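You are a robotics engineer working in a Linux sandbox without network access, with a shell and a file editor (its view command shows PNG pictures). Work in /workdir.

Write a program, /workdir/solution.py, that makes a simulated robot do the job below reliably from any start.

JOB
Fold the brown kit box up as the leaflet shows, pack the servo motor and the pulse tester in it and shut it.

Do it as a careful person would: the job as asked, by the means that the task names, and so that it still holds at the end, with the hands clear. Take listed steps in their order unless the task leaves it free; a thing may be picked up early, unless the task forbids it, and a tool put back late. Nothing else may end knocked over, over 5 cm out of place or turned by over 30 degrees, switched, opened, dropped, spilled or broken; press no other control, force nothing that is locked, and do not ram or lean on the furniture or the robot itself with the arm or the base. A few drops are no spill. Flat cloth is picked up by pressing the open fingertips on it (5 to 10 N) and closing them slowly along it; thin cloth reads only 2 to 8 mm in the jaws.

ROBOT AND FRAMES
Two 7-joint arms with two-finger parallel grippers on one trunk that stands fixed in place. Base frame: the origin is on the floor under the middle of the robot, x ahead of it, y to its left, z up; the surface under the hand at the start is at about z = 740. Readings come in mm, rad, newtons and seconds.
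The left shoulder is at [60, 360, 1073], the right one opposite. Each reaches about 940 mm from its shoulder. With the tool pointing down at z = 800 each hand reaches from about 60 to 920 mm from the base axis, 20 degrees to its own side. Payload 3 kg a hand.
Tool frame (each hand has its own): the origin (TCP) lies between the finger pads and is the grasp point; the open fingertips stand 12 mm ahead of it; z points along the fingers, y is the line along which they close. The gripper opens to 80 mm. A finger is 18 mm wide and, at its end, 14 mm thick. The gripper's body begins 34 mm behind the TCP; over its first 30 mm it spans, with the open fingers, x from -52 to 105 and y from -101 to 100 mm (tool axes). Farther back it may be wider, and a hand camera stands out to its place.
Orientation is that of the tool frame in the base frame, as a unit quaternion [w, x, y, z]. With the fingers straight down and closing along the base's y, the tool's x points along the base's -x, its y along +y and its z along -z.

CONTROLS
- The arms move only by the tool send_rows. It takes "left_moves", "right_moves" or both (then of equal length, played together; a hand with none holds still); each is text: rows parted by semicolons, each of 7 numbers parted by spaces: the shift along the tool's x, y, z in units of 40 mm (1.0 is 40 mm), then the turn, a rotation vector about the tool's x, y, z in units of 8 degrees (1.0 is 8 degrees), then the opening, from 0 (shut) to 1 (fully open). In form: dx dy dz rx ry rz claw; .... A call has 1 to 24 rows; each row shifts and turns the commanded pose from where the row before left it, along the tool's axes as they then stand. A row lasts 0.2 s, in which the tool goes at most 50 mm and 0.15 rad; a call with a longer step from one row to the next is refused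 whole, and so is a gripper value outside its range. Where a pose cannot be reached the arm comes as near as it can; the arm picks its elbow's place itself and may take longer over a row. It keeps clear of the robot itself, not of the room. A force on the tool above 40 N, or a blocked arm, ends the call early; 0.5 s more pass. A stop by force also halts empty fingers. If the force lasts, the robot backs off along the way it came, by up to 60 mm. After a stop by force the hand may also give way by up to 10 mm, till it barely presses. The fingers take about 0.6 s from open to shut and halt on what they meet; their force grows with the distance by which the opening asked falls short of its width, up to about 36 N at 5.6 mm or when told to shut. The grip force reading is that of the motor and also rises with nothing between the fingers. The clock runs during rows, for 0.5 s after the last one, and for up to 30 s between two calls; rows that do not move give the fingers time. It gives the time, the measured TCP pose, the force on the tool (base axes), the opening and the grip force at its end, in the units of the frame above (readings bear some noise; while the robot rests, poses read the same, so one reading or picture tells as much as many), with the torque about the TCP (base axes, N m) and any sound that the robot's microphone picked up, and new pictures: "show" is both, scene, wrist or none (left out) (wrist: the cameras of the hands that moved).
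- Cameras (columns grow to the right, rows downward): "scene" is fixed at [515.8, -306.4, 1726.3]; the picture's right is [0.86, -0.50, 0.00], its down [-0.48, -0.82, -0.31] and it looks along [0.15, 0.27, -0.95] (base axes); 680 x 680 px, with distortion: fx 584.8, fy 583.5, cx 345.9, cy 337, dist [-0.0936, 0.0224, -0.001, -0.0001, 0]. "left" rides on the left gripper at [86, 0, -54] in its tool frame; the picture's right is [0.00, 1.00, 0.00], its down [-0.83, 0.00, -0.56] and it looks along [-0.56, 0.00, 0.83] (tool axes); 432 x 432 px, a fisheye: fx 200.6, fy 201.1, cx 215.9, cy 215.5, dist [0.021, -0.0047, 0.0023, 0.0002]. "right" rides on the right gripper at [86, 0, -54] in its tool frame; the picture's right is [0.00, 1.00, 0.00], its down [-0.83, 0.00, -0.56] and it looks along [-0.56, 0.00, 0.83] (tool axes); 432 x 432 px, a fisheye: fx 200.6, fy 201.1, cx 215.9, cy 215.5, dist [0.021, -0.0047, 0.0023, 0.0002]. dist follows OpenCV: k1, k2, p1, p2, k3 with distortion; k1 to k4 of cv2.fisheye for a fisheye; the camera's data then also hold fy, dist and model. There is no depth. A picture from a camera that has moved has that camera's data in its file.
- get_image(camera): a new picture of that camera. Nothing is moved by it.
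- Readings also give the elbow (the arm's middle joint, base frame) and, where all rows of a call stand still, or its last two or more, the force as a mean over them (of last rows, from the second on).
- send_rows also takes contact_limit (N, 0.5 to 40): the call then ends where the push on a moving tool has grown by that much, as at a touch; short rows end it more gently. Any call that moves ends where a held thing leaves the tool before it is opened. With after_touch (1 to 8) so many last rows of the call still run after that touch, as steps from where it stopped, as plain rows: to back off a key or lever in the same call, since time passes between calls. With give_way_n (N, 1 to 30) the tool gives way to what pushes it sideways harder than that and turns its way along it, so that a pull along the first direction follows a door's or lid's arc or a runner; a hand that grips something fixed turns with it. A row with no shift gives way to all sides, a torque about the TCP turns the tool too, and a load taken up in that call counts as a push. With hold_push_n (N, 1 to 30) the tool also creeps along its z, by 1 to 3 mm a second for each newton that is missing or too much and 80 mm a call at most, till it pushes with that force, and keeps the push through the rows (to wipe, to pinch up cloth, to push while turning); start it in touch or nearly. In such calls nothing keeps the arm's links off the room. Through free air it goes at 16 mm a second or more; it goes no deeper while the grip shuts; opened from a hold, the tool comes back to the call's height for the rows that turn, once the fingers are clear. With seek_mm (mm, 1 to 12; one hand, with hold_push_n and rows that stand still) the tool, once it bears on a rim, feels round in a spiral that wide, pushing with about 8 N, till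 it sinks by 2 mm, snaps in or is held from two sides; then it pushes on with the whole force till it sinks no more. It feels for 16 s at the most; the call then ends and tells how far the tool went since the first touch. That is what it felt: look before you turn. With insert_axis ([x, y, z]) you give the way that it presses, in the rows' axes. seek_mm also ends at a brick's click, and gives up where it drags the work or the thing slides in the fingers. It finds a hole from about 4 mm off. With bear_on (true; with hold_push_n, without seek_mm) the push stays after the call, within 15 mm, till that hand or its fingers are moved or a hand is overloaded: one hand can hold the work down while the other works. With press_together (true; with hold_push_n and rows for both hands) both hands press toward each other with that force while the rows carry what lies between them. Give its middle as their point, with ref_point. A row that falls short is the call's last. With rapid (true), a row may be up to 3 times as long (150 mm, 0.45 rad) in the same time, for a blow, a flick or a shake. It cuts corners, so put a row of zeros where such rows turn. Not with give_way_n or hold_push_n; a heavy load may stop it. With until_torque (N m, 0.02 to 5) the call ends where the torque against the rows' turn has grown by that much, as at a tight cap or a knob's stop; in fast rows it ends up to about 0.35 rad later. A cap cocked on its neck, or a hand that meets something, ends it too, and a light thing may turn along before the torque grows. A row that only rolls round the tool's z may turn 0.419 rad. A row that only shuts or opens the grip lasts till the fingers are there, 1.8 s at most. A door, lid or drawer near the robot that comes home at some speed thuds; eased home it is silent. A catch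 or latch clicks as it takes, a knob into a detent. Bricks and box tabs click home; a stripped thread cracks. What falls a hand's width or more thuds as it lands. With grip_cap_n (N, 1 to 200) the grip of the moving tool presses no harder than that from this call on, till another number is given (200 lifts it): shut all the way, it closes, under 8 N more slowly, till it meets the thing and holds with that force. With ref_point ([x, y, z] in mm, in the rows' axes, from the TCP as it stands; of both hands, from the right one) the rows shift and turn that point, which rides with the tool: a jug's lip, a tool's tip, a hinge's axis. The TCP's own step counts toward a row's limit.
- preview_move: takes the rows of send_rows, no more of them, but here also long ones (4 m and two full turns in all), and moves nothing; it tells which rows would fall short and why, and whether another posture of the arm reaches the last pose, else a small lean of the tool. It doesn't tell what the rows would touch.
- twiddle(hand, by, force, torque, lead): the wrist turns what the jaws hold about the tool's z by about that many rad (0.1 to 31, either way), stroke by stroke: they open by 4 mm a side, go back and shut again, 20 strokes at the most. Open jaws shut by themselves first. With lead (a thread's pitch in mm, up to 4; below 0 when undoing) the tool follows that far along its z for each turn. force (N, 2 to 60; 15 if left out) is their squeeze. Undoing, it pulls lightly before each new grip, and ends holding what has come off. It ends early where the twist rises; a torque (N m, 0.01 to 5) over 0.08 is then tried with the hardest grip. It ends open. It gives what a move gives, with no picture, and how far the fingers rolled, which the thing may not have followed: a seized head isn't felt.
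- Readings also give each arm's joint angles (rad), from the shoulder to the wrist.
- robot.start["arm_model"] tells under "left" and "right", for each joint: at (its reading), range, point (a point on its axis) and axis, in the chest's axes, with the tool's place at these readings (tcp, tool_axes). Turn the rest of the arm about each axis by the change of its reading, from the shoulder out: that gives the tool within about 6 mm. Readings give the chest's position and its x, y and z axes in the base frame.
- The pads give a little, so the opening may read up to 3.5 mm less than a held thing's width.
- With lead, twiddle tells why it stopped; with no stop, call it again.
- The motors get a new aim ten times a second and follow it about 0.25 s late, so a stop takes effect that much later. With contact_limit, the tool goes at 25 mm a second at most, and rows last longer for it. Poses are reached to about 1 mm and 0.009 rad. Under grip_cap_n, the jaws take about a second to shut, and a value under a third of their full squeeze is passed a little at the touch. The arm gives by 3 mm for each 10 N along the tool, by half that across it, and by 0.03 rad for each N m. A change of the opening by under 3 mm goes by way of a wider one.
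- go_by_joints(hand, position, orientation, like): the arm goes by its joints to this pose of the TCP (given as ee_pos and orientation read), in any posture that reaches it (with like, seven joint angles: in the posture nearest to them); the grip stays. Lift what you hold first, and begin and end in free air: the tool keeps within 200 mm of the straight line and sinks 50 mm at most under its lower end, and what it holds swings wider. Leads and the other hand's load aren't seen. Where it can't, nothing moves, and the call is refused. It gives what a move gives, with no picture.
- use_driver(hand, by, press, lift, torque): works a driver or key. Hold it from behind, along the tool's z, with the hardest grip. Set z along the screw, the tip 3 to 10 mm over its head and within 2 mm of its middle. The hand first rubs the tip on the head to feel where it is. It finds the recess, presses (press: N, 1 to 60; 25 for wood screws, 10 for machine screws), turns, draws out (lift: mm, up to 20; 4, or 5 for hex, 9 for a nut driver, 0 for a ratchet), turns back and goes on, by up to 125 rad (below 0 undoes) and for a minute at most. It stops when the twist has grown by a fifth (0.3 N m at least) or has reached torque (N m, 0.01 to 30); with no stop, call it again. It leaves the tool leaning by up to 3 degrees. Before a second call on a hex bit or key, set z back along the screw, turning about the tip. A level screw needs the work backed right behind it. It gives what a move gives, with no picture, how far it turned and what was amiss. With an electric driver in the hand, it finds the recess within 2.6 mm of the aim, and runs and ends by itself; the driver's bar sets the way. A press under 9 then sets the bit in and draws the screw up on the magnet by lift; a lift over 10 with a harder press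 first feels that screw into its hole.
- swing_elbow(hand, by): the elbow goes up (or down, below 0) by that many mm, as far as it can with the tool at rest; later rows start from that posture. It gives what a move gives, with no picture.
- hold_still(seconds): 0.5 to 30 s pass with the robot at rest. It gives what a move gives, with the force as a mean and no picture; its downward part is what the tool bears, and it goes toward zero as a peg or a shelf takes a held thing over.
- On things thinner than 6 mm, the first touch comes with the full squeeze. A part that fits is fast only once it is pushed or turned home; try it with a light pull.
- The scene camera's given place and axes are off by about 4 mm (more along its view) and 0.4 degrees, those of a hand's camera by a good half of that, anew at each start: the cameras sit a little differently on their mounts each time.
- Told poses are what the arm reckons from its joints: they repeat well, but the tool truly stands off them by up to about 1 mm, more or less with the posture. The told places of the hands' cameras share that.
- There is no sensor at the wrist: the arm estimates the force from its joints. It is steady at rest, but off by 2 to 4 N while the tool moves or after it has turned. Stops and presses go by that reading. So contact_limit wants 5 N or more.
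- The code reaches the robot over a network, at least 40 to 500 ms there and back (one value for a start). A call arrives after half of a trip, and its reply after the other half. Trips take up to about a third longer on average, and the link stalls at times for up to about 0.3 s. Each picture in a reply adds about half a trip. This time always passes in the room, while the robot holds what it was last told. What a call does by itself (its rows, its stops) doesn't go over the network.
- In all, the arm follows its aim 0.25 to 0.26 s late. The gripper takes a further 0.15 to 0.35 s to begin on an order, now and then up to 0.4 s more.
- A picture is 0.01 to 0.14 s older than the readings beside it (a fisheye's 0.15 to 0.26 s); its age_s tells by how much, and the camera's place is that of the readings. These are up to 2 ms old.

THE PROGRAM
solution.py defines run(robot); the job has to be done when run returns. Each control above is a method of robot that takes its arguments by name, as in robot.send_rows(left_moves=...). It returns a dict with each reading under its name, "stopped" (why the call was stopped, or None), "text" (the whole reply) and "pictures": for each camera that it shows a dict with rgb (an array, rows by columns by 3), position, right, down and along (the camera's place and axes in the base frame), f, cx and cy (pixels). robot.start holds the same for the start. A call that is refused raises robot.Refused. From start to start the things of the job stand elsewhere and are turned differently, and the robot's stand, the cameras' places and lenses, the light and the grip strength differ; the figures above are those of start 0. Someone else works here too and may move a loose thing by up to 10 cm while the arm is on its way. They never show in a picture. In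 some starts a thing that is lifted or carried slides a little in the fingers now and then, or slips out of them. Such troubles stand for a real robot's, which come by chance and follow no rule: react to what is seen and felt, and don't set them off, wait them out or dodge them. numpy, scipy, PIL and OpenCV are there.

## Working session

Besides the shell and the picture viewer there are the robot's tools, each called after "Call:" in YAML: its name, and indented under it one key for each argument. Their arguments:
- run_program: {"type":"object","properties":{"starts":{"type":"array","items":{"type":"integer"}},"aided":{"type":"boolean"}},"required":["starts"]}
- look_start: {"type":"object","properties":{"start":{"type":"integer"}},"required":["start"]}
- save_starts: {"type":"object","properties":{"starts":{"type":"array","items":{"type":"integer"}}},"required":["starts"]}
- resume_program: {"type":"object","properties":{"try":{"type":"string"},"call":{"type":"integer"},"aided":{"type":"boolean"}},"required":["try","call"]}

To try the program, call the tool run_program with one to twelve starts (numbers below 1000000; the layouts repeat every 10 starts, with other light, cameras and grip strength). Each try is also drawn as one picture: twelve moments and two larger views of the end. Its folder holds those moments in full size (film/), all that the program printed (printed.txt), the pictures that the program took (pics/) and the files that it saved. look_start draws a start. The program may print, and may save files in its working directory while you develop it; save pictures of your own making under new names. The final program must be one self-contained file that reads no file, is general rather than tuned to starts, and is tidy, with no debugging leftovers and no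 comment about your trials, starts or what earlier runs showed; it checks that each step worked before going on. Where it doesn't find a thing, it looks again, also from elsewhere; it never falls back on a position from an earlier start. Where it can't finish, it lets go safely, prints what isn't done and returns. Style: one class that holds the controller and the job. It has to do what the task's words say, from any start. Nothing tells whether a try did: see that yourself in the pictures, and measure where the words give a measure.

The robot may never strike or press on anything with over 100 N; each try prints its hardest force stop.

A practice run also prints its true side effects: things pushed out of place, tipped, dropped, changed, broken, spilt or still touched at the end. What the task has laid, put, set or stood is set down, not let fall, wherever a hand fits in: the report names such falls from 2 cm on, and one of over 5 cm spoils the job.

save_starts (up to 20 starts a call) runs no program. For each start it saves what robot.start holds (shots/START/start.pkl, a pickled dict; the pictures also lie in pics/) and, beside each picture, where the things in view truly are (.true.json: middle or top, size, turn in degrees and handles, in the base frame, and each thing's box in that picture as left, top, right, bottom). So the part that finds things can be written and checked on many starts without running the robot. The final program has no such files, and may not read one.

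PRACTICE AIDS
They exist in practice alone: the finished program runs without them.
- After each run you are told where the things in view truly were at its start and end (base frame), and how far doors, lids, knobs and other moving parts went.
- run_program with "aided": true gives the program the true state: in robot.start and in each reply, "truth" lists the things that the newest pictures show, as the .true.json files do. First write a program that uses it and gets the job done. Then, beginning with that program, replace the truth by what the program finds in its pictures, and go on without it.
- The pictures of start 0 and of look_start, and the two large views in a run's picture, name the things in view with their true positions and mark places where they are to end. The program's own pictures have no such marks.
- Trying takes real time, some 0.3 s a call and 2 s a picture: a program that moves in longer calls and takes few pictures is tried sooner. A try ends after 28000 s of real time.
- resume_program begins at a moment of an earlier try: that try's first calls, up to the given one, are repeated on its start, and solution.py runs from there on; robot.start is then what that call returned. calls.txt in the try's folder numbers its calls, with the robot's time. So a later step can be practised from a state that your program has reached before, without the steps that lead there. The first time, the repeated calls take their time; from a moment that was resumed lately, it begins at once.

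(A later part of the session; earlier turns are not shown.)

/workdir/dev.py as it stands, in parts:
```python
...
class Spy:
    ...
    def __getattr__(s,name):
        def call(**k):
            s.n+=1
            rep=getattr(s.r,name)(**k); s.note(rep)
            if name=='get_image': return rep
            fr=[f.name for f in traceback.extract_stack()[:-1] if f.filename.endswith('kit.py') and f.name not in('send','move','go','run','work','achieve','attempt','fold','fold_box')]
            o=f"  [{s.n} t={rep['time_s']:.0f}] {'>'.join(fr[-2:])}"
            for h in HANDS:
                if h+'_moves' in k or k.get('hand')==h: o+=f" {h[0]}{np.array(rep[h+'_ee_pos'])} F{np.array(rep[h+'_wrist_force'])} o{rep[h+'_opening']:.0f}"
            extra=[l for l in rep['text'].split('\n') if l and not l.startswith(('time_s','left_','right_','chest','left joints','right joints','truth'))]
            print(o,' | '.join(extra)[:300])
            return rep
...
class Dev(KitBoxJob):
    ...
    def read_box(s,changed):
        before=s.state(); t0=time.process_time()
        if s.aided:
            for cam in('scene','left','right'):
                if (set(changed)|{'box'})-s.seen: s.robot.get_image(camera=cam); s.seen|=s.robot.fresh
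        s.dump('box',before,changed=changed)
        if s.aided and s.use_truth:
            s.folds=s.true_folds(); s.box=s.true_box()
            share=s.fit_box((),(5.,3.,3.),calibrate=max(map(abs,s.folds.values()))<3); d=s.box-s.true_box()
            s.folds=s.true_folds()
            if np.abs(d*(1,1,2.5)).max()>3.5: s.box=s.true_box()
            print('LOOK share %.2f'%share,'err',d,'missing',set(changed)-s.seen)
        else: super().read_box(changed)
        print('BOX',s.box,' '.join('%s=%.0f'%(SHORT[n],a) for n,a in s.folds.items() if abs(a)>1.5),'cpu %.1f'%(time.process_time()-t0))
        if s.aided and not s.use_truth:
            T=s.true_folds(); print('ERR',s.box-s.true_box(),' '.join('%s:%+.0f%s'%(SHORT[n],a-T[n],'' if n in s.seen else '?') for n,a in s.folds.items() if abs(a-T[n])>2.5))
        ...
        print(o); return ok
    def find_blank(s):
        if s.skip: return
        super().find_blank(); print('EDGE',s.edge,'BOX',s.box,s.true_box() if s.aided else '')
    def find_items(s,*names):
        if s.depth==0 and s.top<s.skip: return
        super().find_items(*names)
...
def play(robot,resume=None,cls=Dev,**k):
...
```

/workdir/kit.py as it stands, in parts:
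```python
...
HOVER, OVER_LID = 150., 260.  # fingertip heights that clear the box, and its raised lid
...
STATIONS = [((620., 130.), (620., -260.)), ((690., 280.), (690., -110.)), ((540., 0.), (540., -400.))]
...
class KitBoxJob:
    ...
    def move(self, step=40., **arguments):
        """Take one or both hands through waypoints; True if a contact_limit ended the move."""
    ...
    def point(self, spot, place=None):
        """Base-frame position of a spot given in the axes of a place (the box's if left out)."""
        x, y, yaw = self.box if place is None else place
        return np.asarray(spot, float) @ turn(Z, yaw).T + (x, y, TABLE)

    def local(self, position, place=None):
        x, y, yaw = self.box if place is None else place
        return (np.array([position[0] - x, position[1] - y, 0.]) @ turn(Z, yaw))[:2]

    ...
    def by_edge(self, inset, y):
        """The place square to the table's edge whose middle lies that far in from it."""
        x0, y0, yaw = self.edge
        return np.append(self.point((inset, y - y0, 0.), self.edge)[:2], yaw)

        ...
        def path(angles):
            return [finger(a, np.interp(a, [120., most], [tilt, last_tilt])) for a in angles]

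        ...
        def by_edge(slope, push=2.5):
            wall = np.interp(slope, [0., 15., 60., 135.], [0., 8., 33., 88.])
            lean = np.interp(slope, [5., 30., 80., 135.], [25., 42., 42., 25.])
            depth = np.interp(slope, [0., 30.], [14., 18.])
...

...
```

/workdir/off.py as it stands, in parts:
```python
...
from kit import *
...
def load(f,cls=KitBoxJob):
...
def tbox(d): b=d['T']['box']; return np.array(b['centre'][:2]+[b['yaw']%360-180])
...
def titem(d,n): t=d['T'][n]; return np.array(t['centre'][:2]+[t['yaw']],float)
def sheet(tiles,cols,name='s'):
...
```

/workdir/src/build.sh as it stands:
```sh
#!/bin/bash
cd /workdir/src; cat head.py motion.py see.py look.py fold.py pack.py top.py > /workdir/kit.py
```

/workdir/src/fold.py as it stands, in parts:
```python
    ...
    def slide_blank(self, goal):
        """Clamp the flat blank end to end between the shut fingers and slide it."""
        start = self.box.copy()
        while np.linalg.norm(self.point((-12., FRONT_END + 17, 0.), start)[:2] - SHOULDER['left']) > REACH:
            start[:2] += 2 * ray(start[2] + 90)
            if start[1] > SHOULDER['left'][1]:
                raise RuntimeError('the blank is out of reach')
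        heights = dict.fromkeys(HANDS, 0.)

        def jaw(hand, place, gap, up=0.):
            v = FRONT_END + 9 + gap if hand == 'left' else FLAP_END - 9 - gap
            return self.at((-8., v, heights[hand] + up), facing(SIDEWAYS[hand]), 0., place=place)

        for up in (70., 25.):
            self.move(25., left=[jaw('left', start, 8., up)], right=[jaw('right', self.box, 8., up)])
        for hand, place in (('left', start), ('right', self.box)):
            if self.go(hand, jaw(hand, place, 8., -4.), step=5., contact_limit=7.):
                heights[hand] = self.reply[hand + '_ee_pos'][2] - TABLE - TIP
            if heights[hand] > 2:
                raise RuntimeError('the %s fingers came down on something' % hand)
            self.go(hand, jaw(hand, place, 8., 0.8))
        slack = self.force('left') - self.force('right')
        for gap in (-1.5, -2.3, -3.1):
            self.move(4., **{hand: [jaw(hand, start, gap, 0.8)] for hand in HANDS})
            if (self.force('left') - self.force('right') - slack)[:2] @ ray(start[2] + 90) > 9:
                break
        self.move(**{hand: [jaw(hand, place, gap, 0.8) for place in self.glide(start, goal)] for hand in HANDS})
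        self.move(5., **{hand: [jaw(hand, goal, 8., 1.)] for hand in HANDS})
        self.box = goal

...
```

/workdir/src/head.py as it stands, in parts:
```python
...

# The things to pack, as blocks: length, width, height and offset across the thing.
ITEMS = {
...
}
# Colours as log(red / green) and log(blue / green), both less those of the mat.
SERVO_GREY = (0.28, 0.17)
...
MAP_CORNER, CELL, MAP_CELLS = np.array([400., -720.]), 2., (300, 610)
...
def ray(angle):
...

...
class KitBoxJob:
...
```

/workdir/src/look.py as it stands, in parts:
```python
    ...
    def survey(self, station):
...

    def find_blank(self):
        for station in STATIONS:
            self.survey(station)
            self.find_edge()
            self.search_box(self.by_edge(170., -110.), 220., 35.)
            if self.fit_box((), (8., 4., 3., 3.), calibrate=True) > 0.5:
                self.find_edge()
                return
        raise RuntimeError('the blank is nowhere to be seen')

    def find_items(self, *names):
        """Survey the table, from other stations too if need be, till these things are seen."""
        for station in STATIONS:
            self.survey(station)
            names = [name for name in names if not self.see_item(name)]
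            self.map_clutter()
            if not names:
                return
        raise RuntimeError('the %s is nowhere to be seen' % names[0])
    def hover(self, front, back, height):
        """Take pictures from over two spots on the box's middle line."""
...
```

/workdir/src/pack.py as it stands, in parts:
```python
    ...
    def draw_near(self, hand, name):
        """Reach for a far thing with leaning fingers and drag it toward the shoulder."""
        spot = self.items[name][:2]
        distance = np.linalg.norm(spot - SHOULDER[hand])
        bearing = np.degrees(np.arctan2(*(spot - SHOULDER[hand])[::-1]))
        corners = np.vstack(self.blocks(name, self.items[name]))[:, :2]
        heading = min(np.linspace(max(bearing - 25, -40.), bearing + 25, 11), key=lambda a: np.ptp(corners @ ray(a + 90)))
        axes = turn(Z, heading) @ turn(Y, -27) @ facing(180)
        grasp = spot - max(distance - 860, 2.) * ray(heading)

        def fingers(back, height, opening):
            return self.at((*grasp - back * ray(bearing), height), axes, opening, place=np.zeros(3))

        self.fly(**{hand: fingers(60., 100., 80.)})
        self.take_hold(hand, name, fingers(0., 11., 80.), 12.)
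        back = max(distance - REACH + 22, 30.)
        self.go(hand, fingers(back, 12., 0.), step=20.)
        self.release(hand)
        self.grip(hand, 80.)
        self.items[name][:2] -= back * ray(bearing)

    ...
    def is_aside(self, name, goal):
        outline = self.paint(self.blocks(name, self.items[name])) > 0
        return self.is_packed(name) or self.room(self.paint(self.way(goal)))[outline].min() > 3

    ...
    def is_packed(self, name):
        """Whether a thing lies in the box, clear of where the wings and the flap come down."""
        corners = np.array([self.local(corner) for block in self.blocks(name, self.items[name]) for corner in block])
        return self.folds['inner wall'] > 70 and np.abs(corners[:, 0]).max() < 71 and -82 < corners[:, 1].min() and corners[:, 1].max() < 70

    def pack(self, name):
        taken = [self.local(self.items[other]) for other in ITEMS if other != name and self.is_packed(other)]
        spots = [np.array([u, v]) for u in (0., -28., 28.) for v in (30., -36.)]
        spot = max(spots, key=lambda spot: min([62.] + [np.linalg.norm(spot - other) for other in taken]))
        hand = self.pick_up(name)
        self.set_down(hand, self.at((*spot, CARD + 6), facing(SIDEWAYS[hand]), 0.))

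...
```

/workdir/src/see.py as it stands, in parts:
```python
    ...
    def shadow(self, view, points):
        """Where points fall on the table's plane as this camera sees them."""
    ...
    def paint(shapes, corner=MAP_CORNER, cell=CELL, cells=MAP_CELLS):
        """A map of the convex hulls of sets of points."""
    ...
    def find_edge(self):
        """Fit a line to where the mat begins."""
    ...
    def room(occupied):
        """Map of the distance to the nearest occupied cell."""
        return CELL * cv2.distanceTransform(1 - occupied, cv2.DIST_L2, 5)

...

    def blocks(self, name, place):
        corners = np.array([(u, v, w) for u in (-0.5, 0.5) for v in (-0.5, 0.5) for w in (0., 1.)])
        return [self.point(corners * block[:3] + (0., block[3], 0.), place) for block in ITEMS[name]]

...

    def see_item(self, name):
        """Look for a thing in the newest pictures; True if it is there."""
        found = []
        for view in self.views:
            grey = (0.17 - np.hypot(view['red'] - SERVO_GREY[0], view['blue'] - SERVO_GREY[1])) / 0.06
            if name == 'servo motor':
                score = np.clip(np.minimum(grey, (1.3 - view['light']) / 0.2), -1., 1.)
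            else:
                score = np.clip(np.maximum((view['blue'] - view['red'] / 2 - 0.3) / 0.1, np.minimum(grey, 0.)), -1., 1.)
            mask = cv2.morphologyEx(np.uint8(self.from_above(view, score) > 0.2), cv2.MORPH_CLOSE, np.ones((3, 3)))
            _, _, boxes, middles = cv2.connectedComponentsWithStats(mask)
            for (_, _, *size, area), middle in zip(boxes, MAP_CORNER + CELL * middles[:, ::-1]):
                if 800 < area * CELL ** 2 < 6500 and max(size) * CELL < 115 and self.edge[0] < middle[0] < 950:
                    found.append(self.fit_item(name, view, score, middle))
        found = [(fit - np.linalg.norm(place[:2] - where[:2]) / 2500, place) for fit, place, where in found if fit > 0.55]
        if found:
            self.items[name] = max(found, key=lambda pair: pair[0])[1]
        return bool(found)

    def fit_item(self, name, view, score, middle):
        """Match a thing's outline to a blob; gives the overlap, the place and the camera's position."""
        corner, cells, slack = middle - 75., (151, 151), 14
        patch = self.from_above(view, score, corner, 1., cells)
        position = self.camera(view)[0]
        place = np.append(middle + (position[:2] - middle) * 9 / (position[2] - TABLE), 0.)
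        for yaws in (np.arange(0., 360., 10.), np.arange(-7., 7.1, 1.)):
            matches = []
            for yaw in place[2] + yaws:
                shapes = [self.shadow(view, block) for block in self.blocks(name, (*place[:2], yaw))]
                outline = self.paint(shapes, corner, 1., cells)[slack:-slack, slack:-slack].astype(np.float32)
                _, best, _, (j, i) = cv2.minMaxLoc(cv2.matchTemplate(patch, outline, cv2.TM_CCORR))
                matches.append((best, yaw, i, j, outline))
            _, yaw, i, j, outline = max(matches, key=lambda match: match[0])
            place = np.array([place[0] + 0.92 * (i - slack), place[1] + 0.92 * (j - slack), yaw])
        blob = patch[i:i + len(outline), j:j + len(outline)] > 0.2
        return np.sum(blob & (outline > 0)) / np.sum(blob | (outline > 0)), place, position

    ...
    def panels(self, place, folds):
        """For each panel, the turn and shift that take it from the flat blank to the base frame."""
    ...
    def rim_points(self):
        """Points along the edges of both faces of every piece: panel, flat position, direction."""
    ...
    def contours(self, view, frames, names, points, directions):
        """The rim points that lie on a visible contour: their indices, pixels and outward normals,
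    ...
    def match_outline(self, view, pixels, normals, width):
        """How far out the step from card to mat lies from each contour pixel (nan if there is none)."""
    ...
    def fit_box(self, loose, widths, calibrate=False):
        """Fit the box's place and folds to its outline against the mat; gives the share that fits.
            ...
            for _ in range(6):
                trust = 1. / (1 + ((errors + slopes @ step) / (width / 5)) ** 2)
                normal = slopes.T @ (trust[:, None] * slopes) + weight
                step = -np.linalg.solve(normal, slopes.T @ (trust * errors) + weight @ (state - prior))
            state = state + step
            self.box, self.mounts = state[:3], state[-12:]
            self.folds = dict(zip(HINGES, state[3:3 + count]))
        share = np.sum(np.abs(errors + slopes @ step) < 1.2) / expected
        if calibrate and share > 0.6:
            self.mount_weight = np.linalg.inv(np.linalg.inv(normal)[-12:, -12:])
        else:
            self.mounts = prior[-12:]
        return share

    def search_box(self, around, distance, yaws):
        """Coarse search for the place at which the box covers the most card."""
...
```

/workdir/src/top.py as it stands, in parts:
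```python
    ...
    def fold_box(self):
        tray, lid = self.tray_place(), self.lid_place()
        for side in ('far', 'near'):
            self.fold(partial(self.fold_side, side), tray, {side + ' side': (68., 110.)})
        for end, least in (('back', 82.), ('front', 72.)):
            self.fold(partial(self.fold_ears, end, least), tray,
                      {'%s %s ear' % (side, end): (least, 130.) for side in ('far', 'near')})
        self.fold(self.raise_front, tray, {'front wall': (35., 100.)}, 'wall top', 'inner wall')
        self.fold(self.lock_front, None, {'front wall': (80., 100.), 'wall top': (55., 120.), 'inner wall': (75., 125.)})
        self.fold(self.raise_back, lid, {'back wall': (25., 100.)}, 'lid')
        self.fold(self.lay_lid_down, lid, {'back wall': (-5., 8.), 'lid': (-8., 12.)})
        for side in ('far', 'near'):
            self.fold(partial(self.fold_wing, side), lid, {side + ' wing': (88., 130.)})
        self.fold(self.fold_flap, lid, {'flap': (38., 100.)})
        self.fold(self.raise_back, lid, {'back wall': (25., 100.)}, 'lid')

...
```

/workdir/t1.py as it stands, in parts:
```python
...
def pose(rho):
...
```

View /workdir/v/s.png

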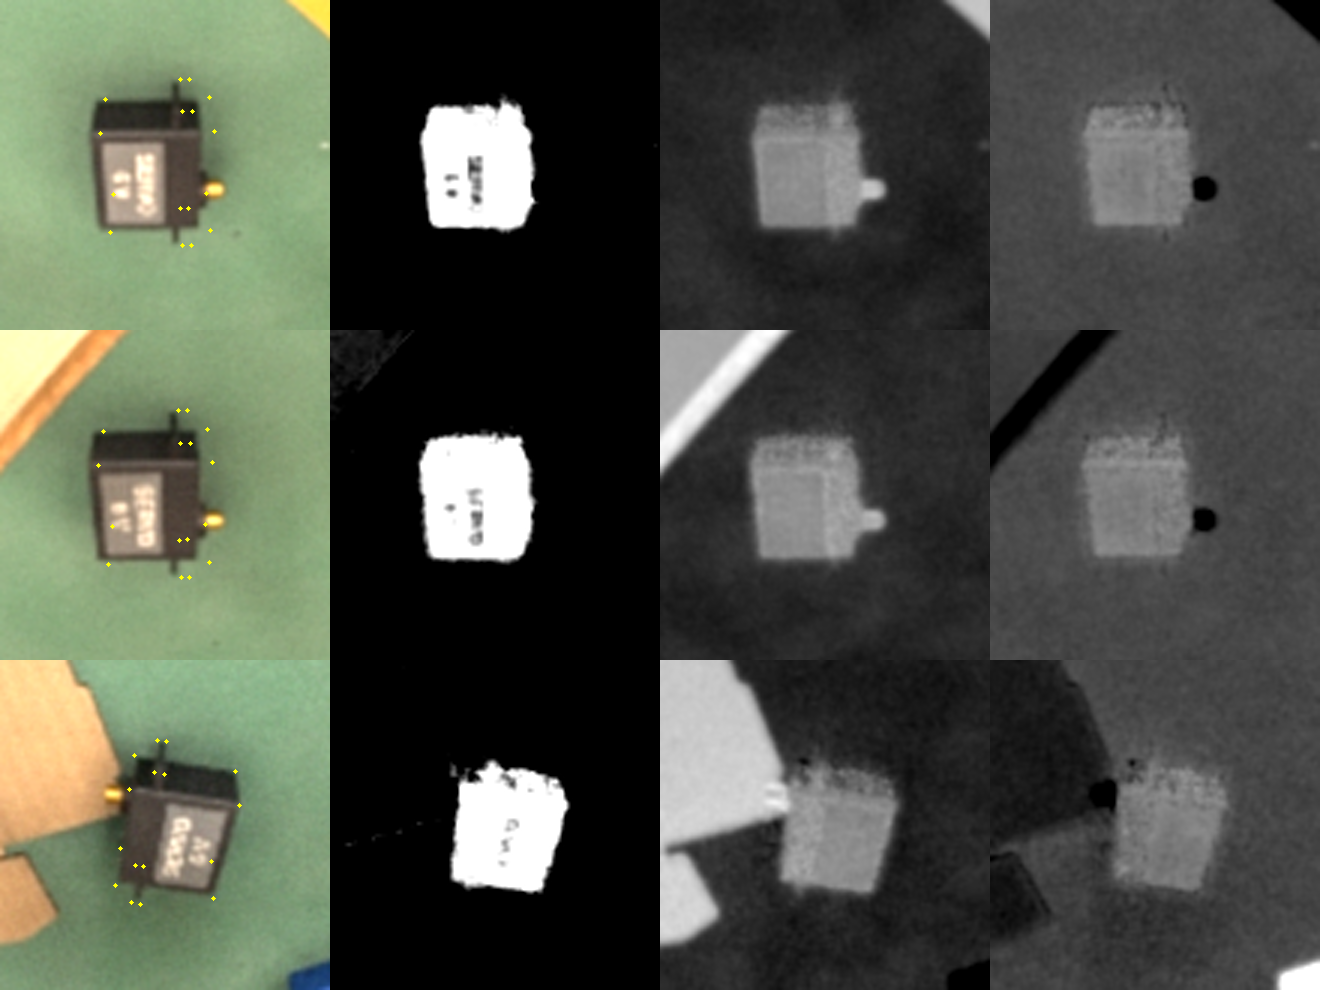

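```bash
cd /workdir/src
python3 - <<'EOF'
p='head.py'; s=open(p).read()
a=s.index('# The things to pack'); b=s.index('# Colours as')
s=s[:a]+'''# The things to pack: length, width and height of the body, and how far thin parts stand out from it.
ITEMS = {'servo motor': ((40., 32., 20.), 7.), 'pulse tester': ((64., 40., 15.), 0.)}
'''+s[b:]
open(p,'w').write(s)
p='see.py'; s=open(p).read()
a=s.index('    def blocks(self'); b=s.index('    def see_item')
s=s[:a]+'''    def block(self, name, place=None):
        """Corners of a thing's body at a place, or of all of it where it was last seen."""
        size, more = ITEMS[name]
        corners = np.array([(u, v, w) for u in (-0.5, 0.5) for v in (-0.5, 0.5) for w in (0., 1.)])
        if place is None:
            return self.point(corners * np.add(size, (2 * more, 2 * more, 0.)), self.items[name])
        return self.point(corners * size, place)

    def item_shapes(self, but=None):
        return [self.block(name) for name in self.items if name != but]

'''+s[b:]
s=s.replace('''                shapes = [self.shadow(view, block) for block in self.blocks(name, (*place[:2], yaw))]
                outline = self.paint(shapes, corner''','''                shape = self.shadow(view, self.block(name, (*place[:2], yaw)))
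                outline = self.paint([shape], corner''')
s=s.replace("np.arange(0., 360., 10.), np.arange(-7., 7.1, 1.)","np.arange(0., 180., 6.), np.arange(-5., 5.1, 1.)")
s=s.replace("return CELL * cv2.distanceTransform(1 - occupied, cv2.DIST_L2, 5)","return CELL * np.minimum(cv2.distanceTransform(1 - occupied, cv2.DIST_L2, 5), 500.)")
open(p,'w').write(s)
p='pack.py'; s=open(p).read()
s=s.replace("np.vstack(self.blocks(name, self.items[name]))[:, :2]","self.block(name)[:, :2]")
s=s.replace("self.paint(self.blocks(name, self.items[name])) > 0","self.paint([self.block(name)]) > 0")
s=s.replace('''        corners = np.array([self.local(corner) for block in self.blocks(name, self.items[name]) for corner in block])
        return self.folds['inner wall'] > 70 and np.abs(corners[:, 0]).max() < 71 and -82 < corners[:, 1].min() and corners[:, 1].max() < 70
''','''        u, v = np.transpose([self.local(corner) for corner in self.block(name)])
        return self.folds['inner wall'] > 70 and max(np.abs(u)) < 72 and -84 < min(v) and max(v) < 71
''')
s=s.replace("for v in (30., -36.)]","for v in (28., -38.)]")
open(p,'w').write(s)
p='fold.py'; s=open(p).read()
s=s.replace('''        for up in (70., 25.):
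            self.move(25., left''','''        for up in (70., 25., 8.):
            self.move(up / 3 + 2, left''')
s=s.replace("jaw(hand, place, 8., -4.), step=5., contact_limit=7.)","jaw(hand, place, 8., -4.), step=1.5, contact_limit=7.)")
open(p,'w').write(s)
EOF
./build.sh; cd ..; cat > ti2.py <<'EOF'
from off import *
for f in sorted(glob.glob(sys.argv[1]+'/item_*.pkl')):
    j,d=load(f); n=d['name']
    if n not in d['seen']: continue
    ok=j.see_item(n); t=titem(d,n)
    if n[0]=='s': t[:2]+=-5*ray(t[2]+90)
    e=j.items[n]-t if ok else np.zeros(3); e[2]=(e[2]+90)%180-90
    print(f[5:],len(j.views),ok,e)
EOF
python3 ti2.py 'runs/033*'
cat > tc1.py <<'EOF'
from off import *
tiles=[]
for s in (0,4,5,7):
    j,d=load(f'runs/033_start{s}/item_0004_s.pkl'); fs=sorted(glob.glob(f'runs/033_start{s}/box_*.pkl')); k,e=load(fs[0]); h,g=load(fs[1])
    fresh=KitBoxJob(j.robot); j.mounts=fresh.mounts; j.mount_weight=fresh.mount_weight
    j.views+=k.views; sh=j.fit_box((),(6,4,3,3,3),True); o=f'{s} joint {sh:.2f} {j.box-tbox(e)} m {j.mounts}'
    v=k.views[0]; fr=j.panels(j.box,j.folds); keep,px,nm,bk=j.contours(v,fr,*j.rim_points()); fo=j.match_outline(v,px,nm,3.)
    a=np.ascontiguousarray(cv2.resize(v['lens']['rgb'][...,::-1],None,fx=1.5,fy=1.5))
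    for p,q,b in zip(px,fo,bk): cv2.circle(a,tuple(np.round(p*1.5).astype(int)),2,(255,0,0) if b else (0,255,0) if abs(q)<1.2 else (0,255,255) if np.isfinite(q) else (0,0,255),-1)
    tiles.append(a)
    j.views=h.views; j.box=h.box; sh=j.fit_box((),(6,4,3,3),False); print(o,'| hover',round(sh,2),j.box-tbox(g))
sheet(tiles[:2],2)
EOF
python3 tc1.py
```

```text
033_start0/item_0004_p.pkl 2 True [-2.3 -2.7  0. ]
033_start0/item_0004_s.pkl 2 True [-2.8 -2.5  0. ]
033_start4/item_0004_p.pkl 2 True [-0.7 -2.7  0. ]
033_start4/item_0004_s.pkl 2 True [ 0.  -1.2  1. ]
033_start4/item_0007_s.pkl 1 True [-0.7 -1.1  0. ]
033_start4/item_0015_s.pkl 2 True [ 0.4 -2.   1. ]
033_start4/item_0018_s.pkl 1 True [-0.6 -1.6 -2. ]
033_start4/item_0028_s.pkl 2 True [ 1.5 -0.9  2. ]
033_start4/item_0031_p.pkl 1 True [-2.7 -1.3  0. ]
033_start4/item_0042_p.pkl 1 True [-3.  -1.7  0. ]
033_start4/item_0052_p.pkl 2 True [ 1.  -1.7  1. ]
033_start5/item_0004_p.pkl 2 True [ 0.7 -0.3  1. ]
033_start5/item_0004_s.pkl 2 True [-1.2 -0.6  4. ]
033_start5/item_0007_p.pkl 1 True [-2.5  0.3  1. ]
033_start5/item_0017_p.pkl 2 True [ 0.5 -0.6  0. ]
033_start7/item_0004_p.pkl 2 True [-0.3 -0.6 -2. ]
033_start7/item_0004_s.pkl 2 True [-0.7 -0.5 10. ]
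033_start7/item_0007_s.pkl 1 True [-0.1 -2.   2. ]
033_start7/item_0017_s.pkl 2 True [ 1.8  1.  12. ]
0 joint 0.68 [-0.9  0.   0.5] m [ 1.   0.3  3.2 -0.  -0.2 -0.   1.9  0.8  4.2 -0.   0.2  0.1] | hover 0.71 [-0.  -0.6 -0.1]
4 joint 0.69 [-0.1 -1.   0.2] m [ 1.6 -0.1  3.3 -0.2 -0.3  0.  -0.5  0.7  2.8  0.   0.   0.5] | hover 0.66 [-0.7 -0.1  0.1]
5 joint 0.63 [-0.3 -0.2 -0.2] m [-0.2 -0.4  0.1  0.1 -0.1 -0.   0.9 -0.3  1.1  0.4  0.3  0.1] | hover 0.72 [-0.6  0.3  0.2]
7 joint 0.71 [-2.2 -0.3  0.2] m [-1.5  1.2  0.6 -0.2  0.   0.1  0.   1.5  0.7  0.1 -0.2  0. ] | hover 0.62 [-1.7  1.   0.3]
```

View /workdir/v/s.png

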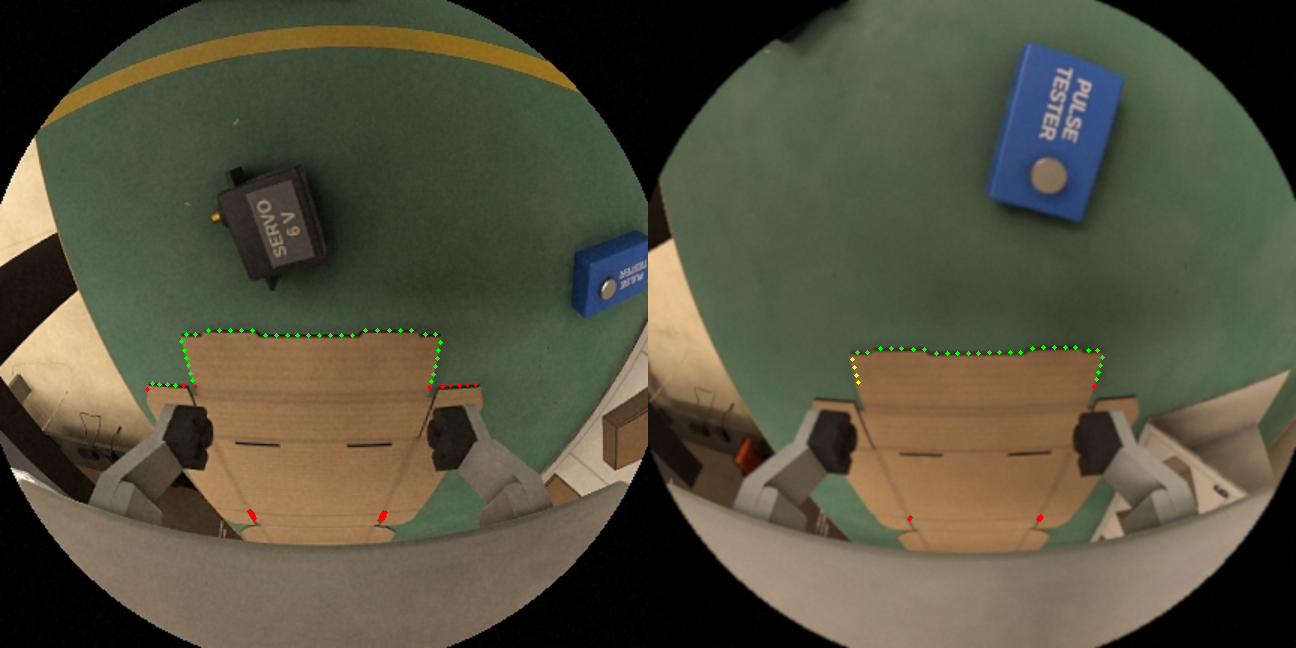

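```bash
cd /workdir/src
python3 - <<'EOF'
p='look.py'; s=open(p).read()
a=s.index('    def find_blank'); b=s.index('    def find_items')
s=s[:a]+'''    def find_blank(self):
        """Find the table's edge and the blank, whose known outline also shows how the cameras sit."""
        for station in STATIONS:
            self.survey(station)
            overview = self.views
            self.find_edge()
            self.search_box(self.by_edge(170., -110.), 220., 35.)
            if self.fit_box((), (8., 4., 3.)) < 0.45:
                continue
            self.hover(75., -205., HOVER)
            self.views = self.views + overview
            if self.fit_box((), (8., 5., 4., 3., 3.), calibrate=True) > 0.55:
                self.views = overview
                self.find_edge()
                return
        raise RuntimeError('the blank is nowhere to be seen')

'''+s[b:]
open(p,'w').write(s)
p='see.py'; s=open(p).read()
s=s.replace("if calibrate and share > 0.6:","if calibrate and share > 0.55:")
open(p,'w').write(s)
p='top.py'; s=open(p).read()
s=s.replace("tray, {side + ' side': (68., 110.)})","tray, {side + ' side': (68., 110.)},\n                      side + ' front ear', side + ' back ear')")
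open(p,'w').write(s)
EOF
./build.sh; cd ..
sed -i "s/'left joints','right joints','truth'))\]/'left joints','right joints','truth','stops so far'))]/; s/,calibrate=max(map(abs,s.folds.values()))<3)/)/" dev.py
cat > lg.sh <<'EOF'
#!/bin/bash
# lg.sh RUN [START]
for d in /workdir/runs/$1_start${2:-*}; do echo "##### $d"; grep -aE '^[^ ]|^ +File|stopped|heard|reach' $d/log.txt | grep -av 'changed by as much' | grep -av '^== ' | sed -E 's/ cpu [0-9.]+//; s/missing set\(\)//; s/\(the readings are.*//; s/; the commanded pose.*//' | cut -c1-${3:-210}; done
EOF
chmod +x lg.sh
cat > solution.py <<'EOF'
import sys
sys.path.insert(0,'/workdir')
import dev
def run(robot): dev.play(robot)
EOF
```

```text
(no output)
```

Call:
run_program:
  starts: [0,2,5,9]
  aided: true

```text
start 0: the program ran to its end; ended at 420 s after 165 calls; force stops 4, the hardest at 40 N; side effects: none; picture: runs/034_start0/film.png
truly, at the start (base frame, mm): brown kit box middle [680.0, -113.0, 741.0], turned 177.0 degrees; servo motor middle [675.0, 140.0, 750.0], turned 103.0 degrees; brown kit box inside top [680.0, -115.0, 743.0], turned 177.0 degrees; pulse tester middle [881.0, 118.0, 750.0], turned -160.0 degrees; brown kit box right back ear middle [569.0, -218.0, 741.0], turned to 0.0 degrees (shut 90.0, open 0.0); brown kit box right lid wing middle [574.0, -328.0, 741.0], turned to 0.0 degrees (shut 90.0, open 0.0); brown kit box lid middle [670.0, -329.0, 741.0], turned to 0.0 degrees (shut 90.0, open 0.0); brown kit box back wall middle [675.0, -224.0, 741.0], turned to -0.0 degrees (shut 90.0, open 0.0); brown kit box right side middle [574.0, -108.0, 741.0], turned to 0.0 degrees (shut 90.0, open 0.0); brown kit box lid flap middle [666.0, -430.0, 741.0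], turned to 0.0 degrees (shut 90.0, open 0.0); brown kit box left lid wing middle [765.0, -336.0, 741.0], turned to 0.0 degrees (shut 90.0, open 0.0); brown kit box left back ear middle [780.0, -228.0, 741.0], turned to 0.0 degrees (shut 90.0, open 0.0); clogged carbon filter middle [660.0, 310.0, 754.0], turned -99.0 degrees; brown kit box right front ear middle [579.0, 4.0, 741.0], turned to -0.0 degrees (shut 90.0, open 0.0); brown kit box left side middle [785.0, -118.0, 741.0], turned to 0.0 degrees (shut 90.0, open 0.0); brown kit box front wall middle [685.0, -2.0, 741.0], turned to -0.0 degrees (shut 90.0, open 0.0)
truly, at the end (base frame, mm): brown kit box middle [587.0, -168.0, 741.0], turned 178.0 degrees; servo motor middle [675.0, 140.0, 750.0], turned 103.0 degrees; brown kit box inside top [587.0, -170.0, 743.0], turned 178.0 degrees; pulse tester middle [881.0, 118.0, 750.0], turned -160.0 degrees; brown kit box inner wall middle [590.0, -67.0, 802.0], turned to 57.7 degrees (shut 90.0, open 0.0); brown kit box wall top middle [591.0, -50.0, 782.0], turned to 28.3 degrees (shut 90.0, open 0.0); brown kit box left front ear middle [646.0, -84.0, 770.0], turned to 84.1 degrees (shut 90.0, open 0.0); brown kit box front wall middle [590.0, -66.0, 760.0], turned to 50.9 degrees (shut 90.0, open 0.0); brown kit box right front ear middle [533.0, -81.0, 770.0], turned to 87.5 degrees (shut 90.0, open 0.0); brown kit box lid middle [579.0, -384.0, 742.0], turned to -0.1 degrees (shut 90.0, open 0.0); brown kit box left side middle [672.0, -171.0, 765.0], turned to 81.1 degrees (shut 90.0, open 0.0); brown kit box left back ear middle [642.0, -256.0, 769.0], turned to 84.6 degrees (shut 90.0, open 0.0); brown kit box back wall middle [583.0, -279.0, 742.0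], turned to 0.1 degrees (shut 90.0, open 0.0); brown kit box left lid wing middle [674.0, -391.0, 742.0], turned to 0.1 degrees (shut 90.0, open 0.0); brown kit box right side middle [502.0, -165.0, 765.0], turned to 81.4 degrees (shut 90.0, open 0.0); brown kit box right back ear middle [525.0, -251.0, 769.0], turned to 85.2 degrees (shut 90.0, open 0.0)
truly, parts that move: brown kit box right back ear turns from 90 (shut) to 0 (open) degrees: 0 at the start, -27.9 to 167.1 on the way, 85.2 at the end; brown kit box right lid wing turns from 90 (shut) to 0 (open) degrees: 0 at the start, 0 to 0 on the way, -0 at the end; brown kit box lid turns from 90 (shut) to 0 (open) degrees: 0 at the start, -0.8 to 0.1 on the way, -0.1 at the end; brown kit box back wall turns from 90 (shut) to 0 (open) degrees: -0 at the start, -1.8 to 0.3 on the way, 0.1 at the end; brown kit box right side turns from 90 (shut) to 0 (open) degrees: 0 at the start, 0 to 146.8 on the way, 81.4 at the end; brown kit box lid flap turns from 90 (shut) to 0 (open) degrees: 0 at the start, 0 to 0 on the way, -0 at the end; brown kit box left lid wing turns from 90 (shut) to 0 (open) degrees: 0 at the start, 0 to 0.1 on the way, 0.1 at the end; brown kit box left back ear turns from 90 (shut) to 0 (open) degrees: 0 at the start, -27.9 to 161.8 on the way, 84.6 at the end

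start 2: the program ran to its end; ended at 241 s after 116 calls; force stops 0; side effects: none; picture: runs/034_start2/film.png
truly, at the start (base frame, mm): brown kit box middle [663.0, -180.0, 741.0], turned 175.0 degrees; servo motor middle [893.0, -98.0, 750.0], turned 45.0 degrees; brown kit box inside top [662.0, -182.0, 743.0], turned 175.0 degrees; pulse tester middle [853.0, 10.0, 750.0], turned 151.0 degrees; brown kit box right lid wing middle [547.0, -390.0, 741.0], turned to 0.0 degrees (shut 90.0, open 0.0); brown kit box right back ear middle [547.0, -280.0, 741.0], turned to 0.0 degrees (shut 90.0, open 0.0); brown kit box lid middle [643.0, -395.0, 741.0], turned to 0.0 degrees (shut 90.0, open 0.0); brown kit box back wall middle [652.0, -290.0, 741.0], turned to -0.0 degrees (shut 90.0, open 0.0); brown kit box lid flap middle [633.0, -496.0, 741.0], turned to 0.0 degrees (shut 90.0, open 0.0); brown kit box right side middle [557.0, -170.0, 741.0], turned to -0.0 degrees (shut 90.0, open 0.0); brown kit box left lid wing middle [737.0, -407.0, 741.0], turned to 0.0 degrees (shut 90.0, open 0.0); brown kit box left back ear middle [757.0, -300.0, 741.0], turned to 0.0 degrees (shut 90.0, open 0.0); brown kit box left side middle [768.0, -190.0, 741.0], turned to 0.0 degrees (shut 90.0, open 0.0); clogged carbon filter middle [660.0, 160.0, 754.0], turned -99.0 degrees; brown kit box right front ear middle [568.0, -58.0, 741.0], turned to -0.0 degrees (shut 90.0, open 0.0); brown kit box front wall middle [673.0, -70.0, 741.0], turned to -0.0 degrees (shut 90.0, open 0.0)
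truly, at the end (base frame, mm): brown kit box middle [580.0, -124.0, 741.0], turned 179.0 degrees; servo motor middle [893.0, -98.0, 750.0], turned 45.0 degrees; brown kit box inside top [580.0, -126.0, 743.0], turned 179.0 degrees; pulse tester middle [853.0, 10.0, 750.0], turned 151.0 degrees; brown kit box lid middle [577.0, -340.0, 742.0], turned to -0.3 degrees (shut 90.0, open 0.0); brown kit box left front ear middle [673.0, -13.0, 764.0], turned to -10.9 degrees (shut 90.0, open 0.0); brown kit box front wall middle [582.0, -13.0, 742.0], turned to 0.1 degrees (shut 90.0, open 0.0); brown kit box left side middle [666.0, -125.0, 765.0], turned to 78.4 degrees (shut 90.0, open 0.0); brown kit box wall top middle [582.0, 14.0, 742.0], turned to -0.2 degrees (shut 90.0, open 0.0); brown kit box left lid wing middle [673.0, -345.0, 742.0], turned to 0.0 degrees (shut 90.0, open 0.0); brown kit box right front ear middle [490.0, -11.0, 764.0], turned to -10.9 degrees (shut 90.0, open 0.0); brown kit box left back ear middle [639.0, -211.0, 770.0], turned to 83.6 degrees (shut 90.0, open 0.0); brown kit box back wall middle [578.0, -235.0, 742.0], turned to 0.3 degrees (shut 90.0, open 0.0); brown kit box right side middle [494.0, -123.0, 765.0], turned to 78.6 degrees (shut 90.0, open 0.0); brown kit box right back ear middle [519.0, -208.0, 770.0], turned to 86.0 degrees (shut 90.0, open 0.0); brown kit box right lid wing middle [481.0, -342.0, 742.0], turned to -0.0 degrees (shut 90.0, open 0.0)
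truly, parts that move: brown kit box right lid wing turns from 90 (shut) to 0 (open) degrees: 0 at the start, 0 to 0 on the way, -0 at the end; brown kit box right back ear turns from 90 (shut) to 0 (open) degrees: 0 at the start, -27.5 to 165.1 on the way, 86 at the end; brown kit box lid turns from 90 (shut) to 0 (open) degrees: 0 at the start, -1 to 0.1 on the way, -0.3 at the end; brown kit box back wall turns from 90 (shut) to 0 (open) degrees: -0 at the start, -2 to 0.3 on the way, 0.3 at the end; brown kit box lid flap turns from 90 (shut) to 0 (open) degrees: 0 at the start, 0 to 0 on the way, -0 at the end; brown kit box right side turns from 90 (shut) to 0 (open) degrees: -0 at the start, -0 to 146.5 on the way, 78.6 at the end; brown kit box left lid wing turns from 90 (shut) to 0 (open) degrees: 0 at the start, 0 to 0 on the way, 0 at the end; brown kit box left back ear turns from 90 (shut) to 0 (open) degrees: 0 at the start, -28.3 to 162.2 on the way, 83.6 at the end

start 5: the program ran to its end; ended at 299 s after 125 calls; force stops 0; side effects: none; picture: runs/034_start5/film.png
truly, at the start (base frame, mm): brown kit box middle [709.0, -165.0, 741.0], turned -174.0 degrees; servo motor middle [801.0, 134.0, 750.0], turned 85.0 degrees; brown kit box inside top [709.0, -167.0, 743.0], turned -174.0 degrees; pulse tester middle [710.0, 130.0, 750.0], turned -145.0 degrees; brown kit box right back ear middle [615.0, -285.0, 741.0], turned to 0.0 degrees (shut 90.0, open 0.0); brown kit box right side middle [604.0, -176.0, 741.0], turned to 0.0 degrees (shut 90.0, open 0.0); brown kit box right lid wing middle [636.0, -393.0, 741.0], turned to 0.0 degrees (shut 90.0, open 0.0); brown kit box right front ear middle [593.0, -64.0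, 741.0], turned to -0.0 degrees (shut 90.0, open 0.0); brown kit box back wall middle [720.0, -276.0, 741.0], turned to -0.0 degrees (shut 90.0, open 0.0); clogged carbon filter middle [710.0, 310.0, 754.0], turned -99.0 degrees; brown kit box lid middle [730.0, -381.0, 741.0], turned to 0.0 degrees (shut 90.0, open 0.0); brown kit box front wall middle [698.0, -55.0, 741.0], turned to -0.0 degrees (shut 90.0, open 0.0); white knob nut middle [850.0, 415.0, 823.0], turned -90.0 degrees; brown kit box inner wall middle [693.0, -1.0, 741.0], turned to 0.0 degrees (shut 90.0, open 0.0); brown kit box wall top middle [695.0, -28.0, 741.0], turned to -0.0 degrees (shut 90.0, open 0.0); brown kit box left back ear middle [825.0, -265.0, 741.0], turned to 0.0 degrees (shut 90.0, open 0.0)
truly, at the end (base frame, mm): brown kit box middle [629.0, -125.0, 741.0], turned 180.0 degrees; servo motor middle [801.0, 134.0, 750.0], turned 85.0 degrees; brown kit box inside top [629.0, -127.0, 743.0], turned 180.0 degrees; pulse tester middle [710.0, 183.0, 750.0], turned -145.0 degrees; brown kit box lid middle [628.0, -341.0, 742.0], turned to -0.3 degrees (shut 90.0, open 0.0); brown kit box left front ear middle [721.0, -14.0, 764.0], turned to -10.4 degrees (shut 90.0, open 0.0); brown kit box front wall middle [630.0, -14.0, 742.0], turned to 0.0 degrees (shut 90.0, open 0.0); brown kit box left lid wing middle [724.0, -345.0, 742.0], turned to 0.0 degrees (shut 90.0, open 0.0); brown kit box wall top middle [630.0, 13.0, 742.0], turned to -0.1 degrees (shut 90.0, open 0.0); brown kit box left side middle [715.0, -126.0, 765.0], turned to 79.5 degrees (shut 90.0, open 0.0); brown kit box right front ear middle [538.0, -13.0, 764.0], turned to -11.4 degrees (shut 90.0, open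 0.0); brown kit box back wall middle [628.0, -236.0, 742.0], turned to 0.2 degrees (shut 90.0, open 0.0); brown kit box left back ear middle [688.0, -211.0, 770.0], turned to 85.6 degrees (shut 90.0, open 0.0); brown kit box right lid wing middle [532.0, -344.0, 742.0], turned to -0.0 degrees (shut 90.0, open 0.0); brown kit box right side middle [543.0, -125.0, 765.0], turned to 79.7 degrees (shut 90.0, open 0.0); brown kit box right back ear middle [569.0, -209.0, 770.0], turned to 87.5 degrees (shut 90.0, open 0.0)
truly, parts that move: brown kit box right back ear turns from 90 (shut) to 0 (open) degrees: 0 at the start, -27.9 to 167 on the way, 87.5 at the end; brown kit box right side turns from 90 (shut) to 0 (open) degrees: 0 at the start, 0 to 146.7 on the way, 79.7 at the end; brown kit box right lid wing turns from 90 (shut) to 0 (open) degrees: 0 at the start, 0 to 0 on the way, -0 at the end; brown kit box right front ear turns from 90 (shut) to 0 (open) degrees: -0 at the start, -27.9 to -0 on the way, -11.4 at the end; brown kit box back wall turns from 90 (shut) to 0 (open) degrees: -0 at the start, -1.7 to 0.3 on the way, 0.2 at the end; brown kit box lid turns from 90 (shut) to 0 (open) degrees: 0 at the start, -0.7 to 0.2 on the way, -0.3 at the end; brown kit box front wall turns from 90 (shut) to 0 (open) degrees: -0 at the start, -0 to 2.2 on the way, 0 at the end; brown kit box inner wall turns from 90 (shut) to 0 (open) degrees: 0 at the start, 0 to 0.3 on the way, 0.2 at the end

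start 9: the program ran to its end; ended at 402 s after 171 calls; force stops 4, the hardest at 52 N; side effects: none; picture: runs/034_start9/film.png
truly, at the start (base frame, mm): brown kit box middle [713.0, -223.0, 741.0], turned -167.0 degrees; servo motor middle [676.0, 27.0, 750.0], turned -173.0 degrees; brown kit box inside top [714.0, -225.0, 743.0], turned -167.0 degrees; pulse tester middle [802.0, 64.0, 750.0], turned 172.0 degrees; brown kit box right back ear middle [636.0, -354.0, 741.0], turned to 0.0 degrees (shut 90.0, open 0.0); brown kit box right side middle [610.0, -247.0, 741.0], turned to 0.0 degrees (shut 90.0, open 0.0); brown kit box right lid wing middle [670.0, -458.0, 741.0], turned to 0.0 degrees (shut 90.0, open 0.0); clogged carbon filter middle [660.0, 260.0, 754.0], turned -99.0 degrees; brown kit box back wall middle [739.0, -331.0, 741.0], turned to -0.0 degrees (shut 90.0, open 0.0); brown kit box inner wall middle [676.0, -62.0, 741.0], turned to 0.0 degrees (shut 90.0, open 0.0); white knob nut middle [800.0, 365.0, 823.0], turned -90.0 degrees; brown kit box right front ear middle [585.0, -137.0, 741.0], turned to -0.0 degrees (shut 90.0, open 0.0); brown kit box lid middle [762.0, -434.0, 741.0], turned to 0.0 degrees (shut 90.0, open 0.0); brown kit box wall top middle [682.0, -88.0, 741.0], turned to -0.0 degrees (shut 90.0, open 0.0); brown kit box left front ear middle [791.0, -89.0, 741.0], turned to -0.0 degrees (shut 90.0, open 0.0); brown kit box front wall middle [688.0, -115.0, 741.0], turned to -0.0 degrees (shut 90.0, open 0.0)
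truly, at the end (base frame, mm): brown kit box middle [582.0, -171.0, 741.0], turned 176.0 degrees; servo motor middle [676.0, 132.0, 750.0], turned -173.0 degrees; brown kit box inside top [582.0, -173.0, 743.0], turned 176.0 degrees; pulse tester middle [802.0, 64.0, 750.0], turned 172.0 degrees; brown kit box inner wall middle [589.0, -71.0, 802.0], turned to 56.6 degrees (shut 90.0, open 0.0); brown kit box wall top middle [590.0, -54.0, 782.0], turned to 29.6 degrees (shut 90.0, open 0.0); brown kit box left front ear middle [645.0, -88.0, 770.0], turned to 82.1 degrees (shut 90.0, open 0.0); brown kit box front wall middle [589.0, -69.0, 760.0], turned to 50.9 degrees (shut 90.0, open 0.0); brown kit box right front ear middle [531.0, -82.0, 770.0], turned to 85.0 degrees (shut 90.0, open 0.0); brown kit box lid middle [568.0, -387.0, 742.0], turned to -0.1 degrees (shut 90.0, open 0.0); brown kit box left back ear middle [636.0, -261.0, 770.0], turned to 83.5 degrees (shut 90.0, open 0.0); brown kit box left side middle [668.0, -177.0, 765.0], turned to 79.9 degrees (shut 90.0, open 0.0); brown kit box back wall middle [575.0, -281.0, 742.0], turned to 0.1 degrees (shut 90.0, open 0.0); brown kit box left lid wing middle [663.0, -396.0, 742.0], turned to 0.0 degrees (shut 90.0, open 0.0); brown kit box right side middle [497.0, -165.0, 765.0], turned to 80.2 degrees (shut 90.0, open 0.0); brown kit box right back ear middle [518.0, -253.0, 770.0], turned to 84.7 degrees (shut 90.0, open 0.0)
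truly, parts that move: brown kit box right back ear turns from 90 (shut) to 0 (open) degrees: 0 at the start, -23.7 to 166.2 on the way, 84.7 at the end; brown kit box right side turns from 90 (shut) to 0 (open) degrees: 0 at the start, 0 to 145.2 on the way, 80.2 at the end; brown kit box right lid wing turns from 90 (shut) to 0 (open) degrees: 0 at the start, 0 to 0 on the way, 0 at the end; brown kit box back wall turns from 90 (shut) to 0 (open) degrees: -0 at the start, -1.8 to 0.3 on the way, 0.1 at the end; brown kit box inner wall turns from 90 (shut) to 0 (open) degrees: 0 at the start, 0 to 100.9 on the way, 56.6 at the end; brown kit box right front ear turns from 90 (shut) to 0 (open) degrees: -0 at the start, -23.7 to 159.5 on the way, 85 at the end; brown kit box lid turns from 90 (shut) to 0 (open) degrees: 0 at the start, -0.8 to 0.1 on the way, -0.1 at the end; brown kit box wall top turns from 90 (shut) to 0 (open) degrees: -0 at the start, -0.2 to 61.7 on the way, 29.6 at the end
```

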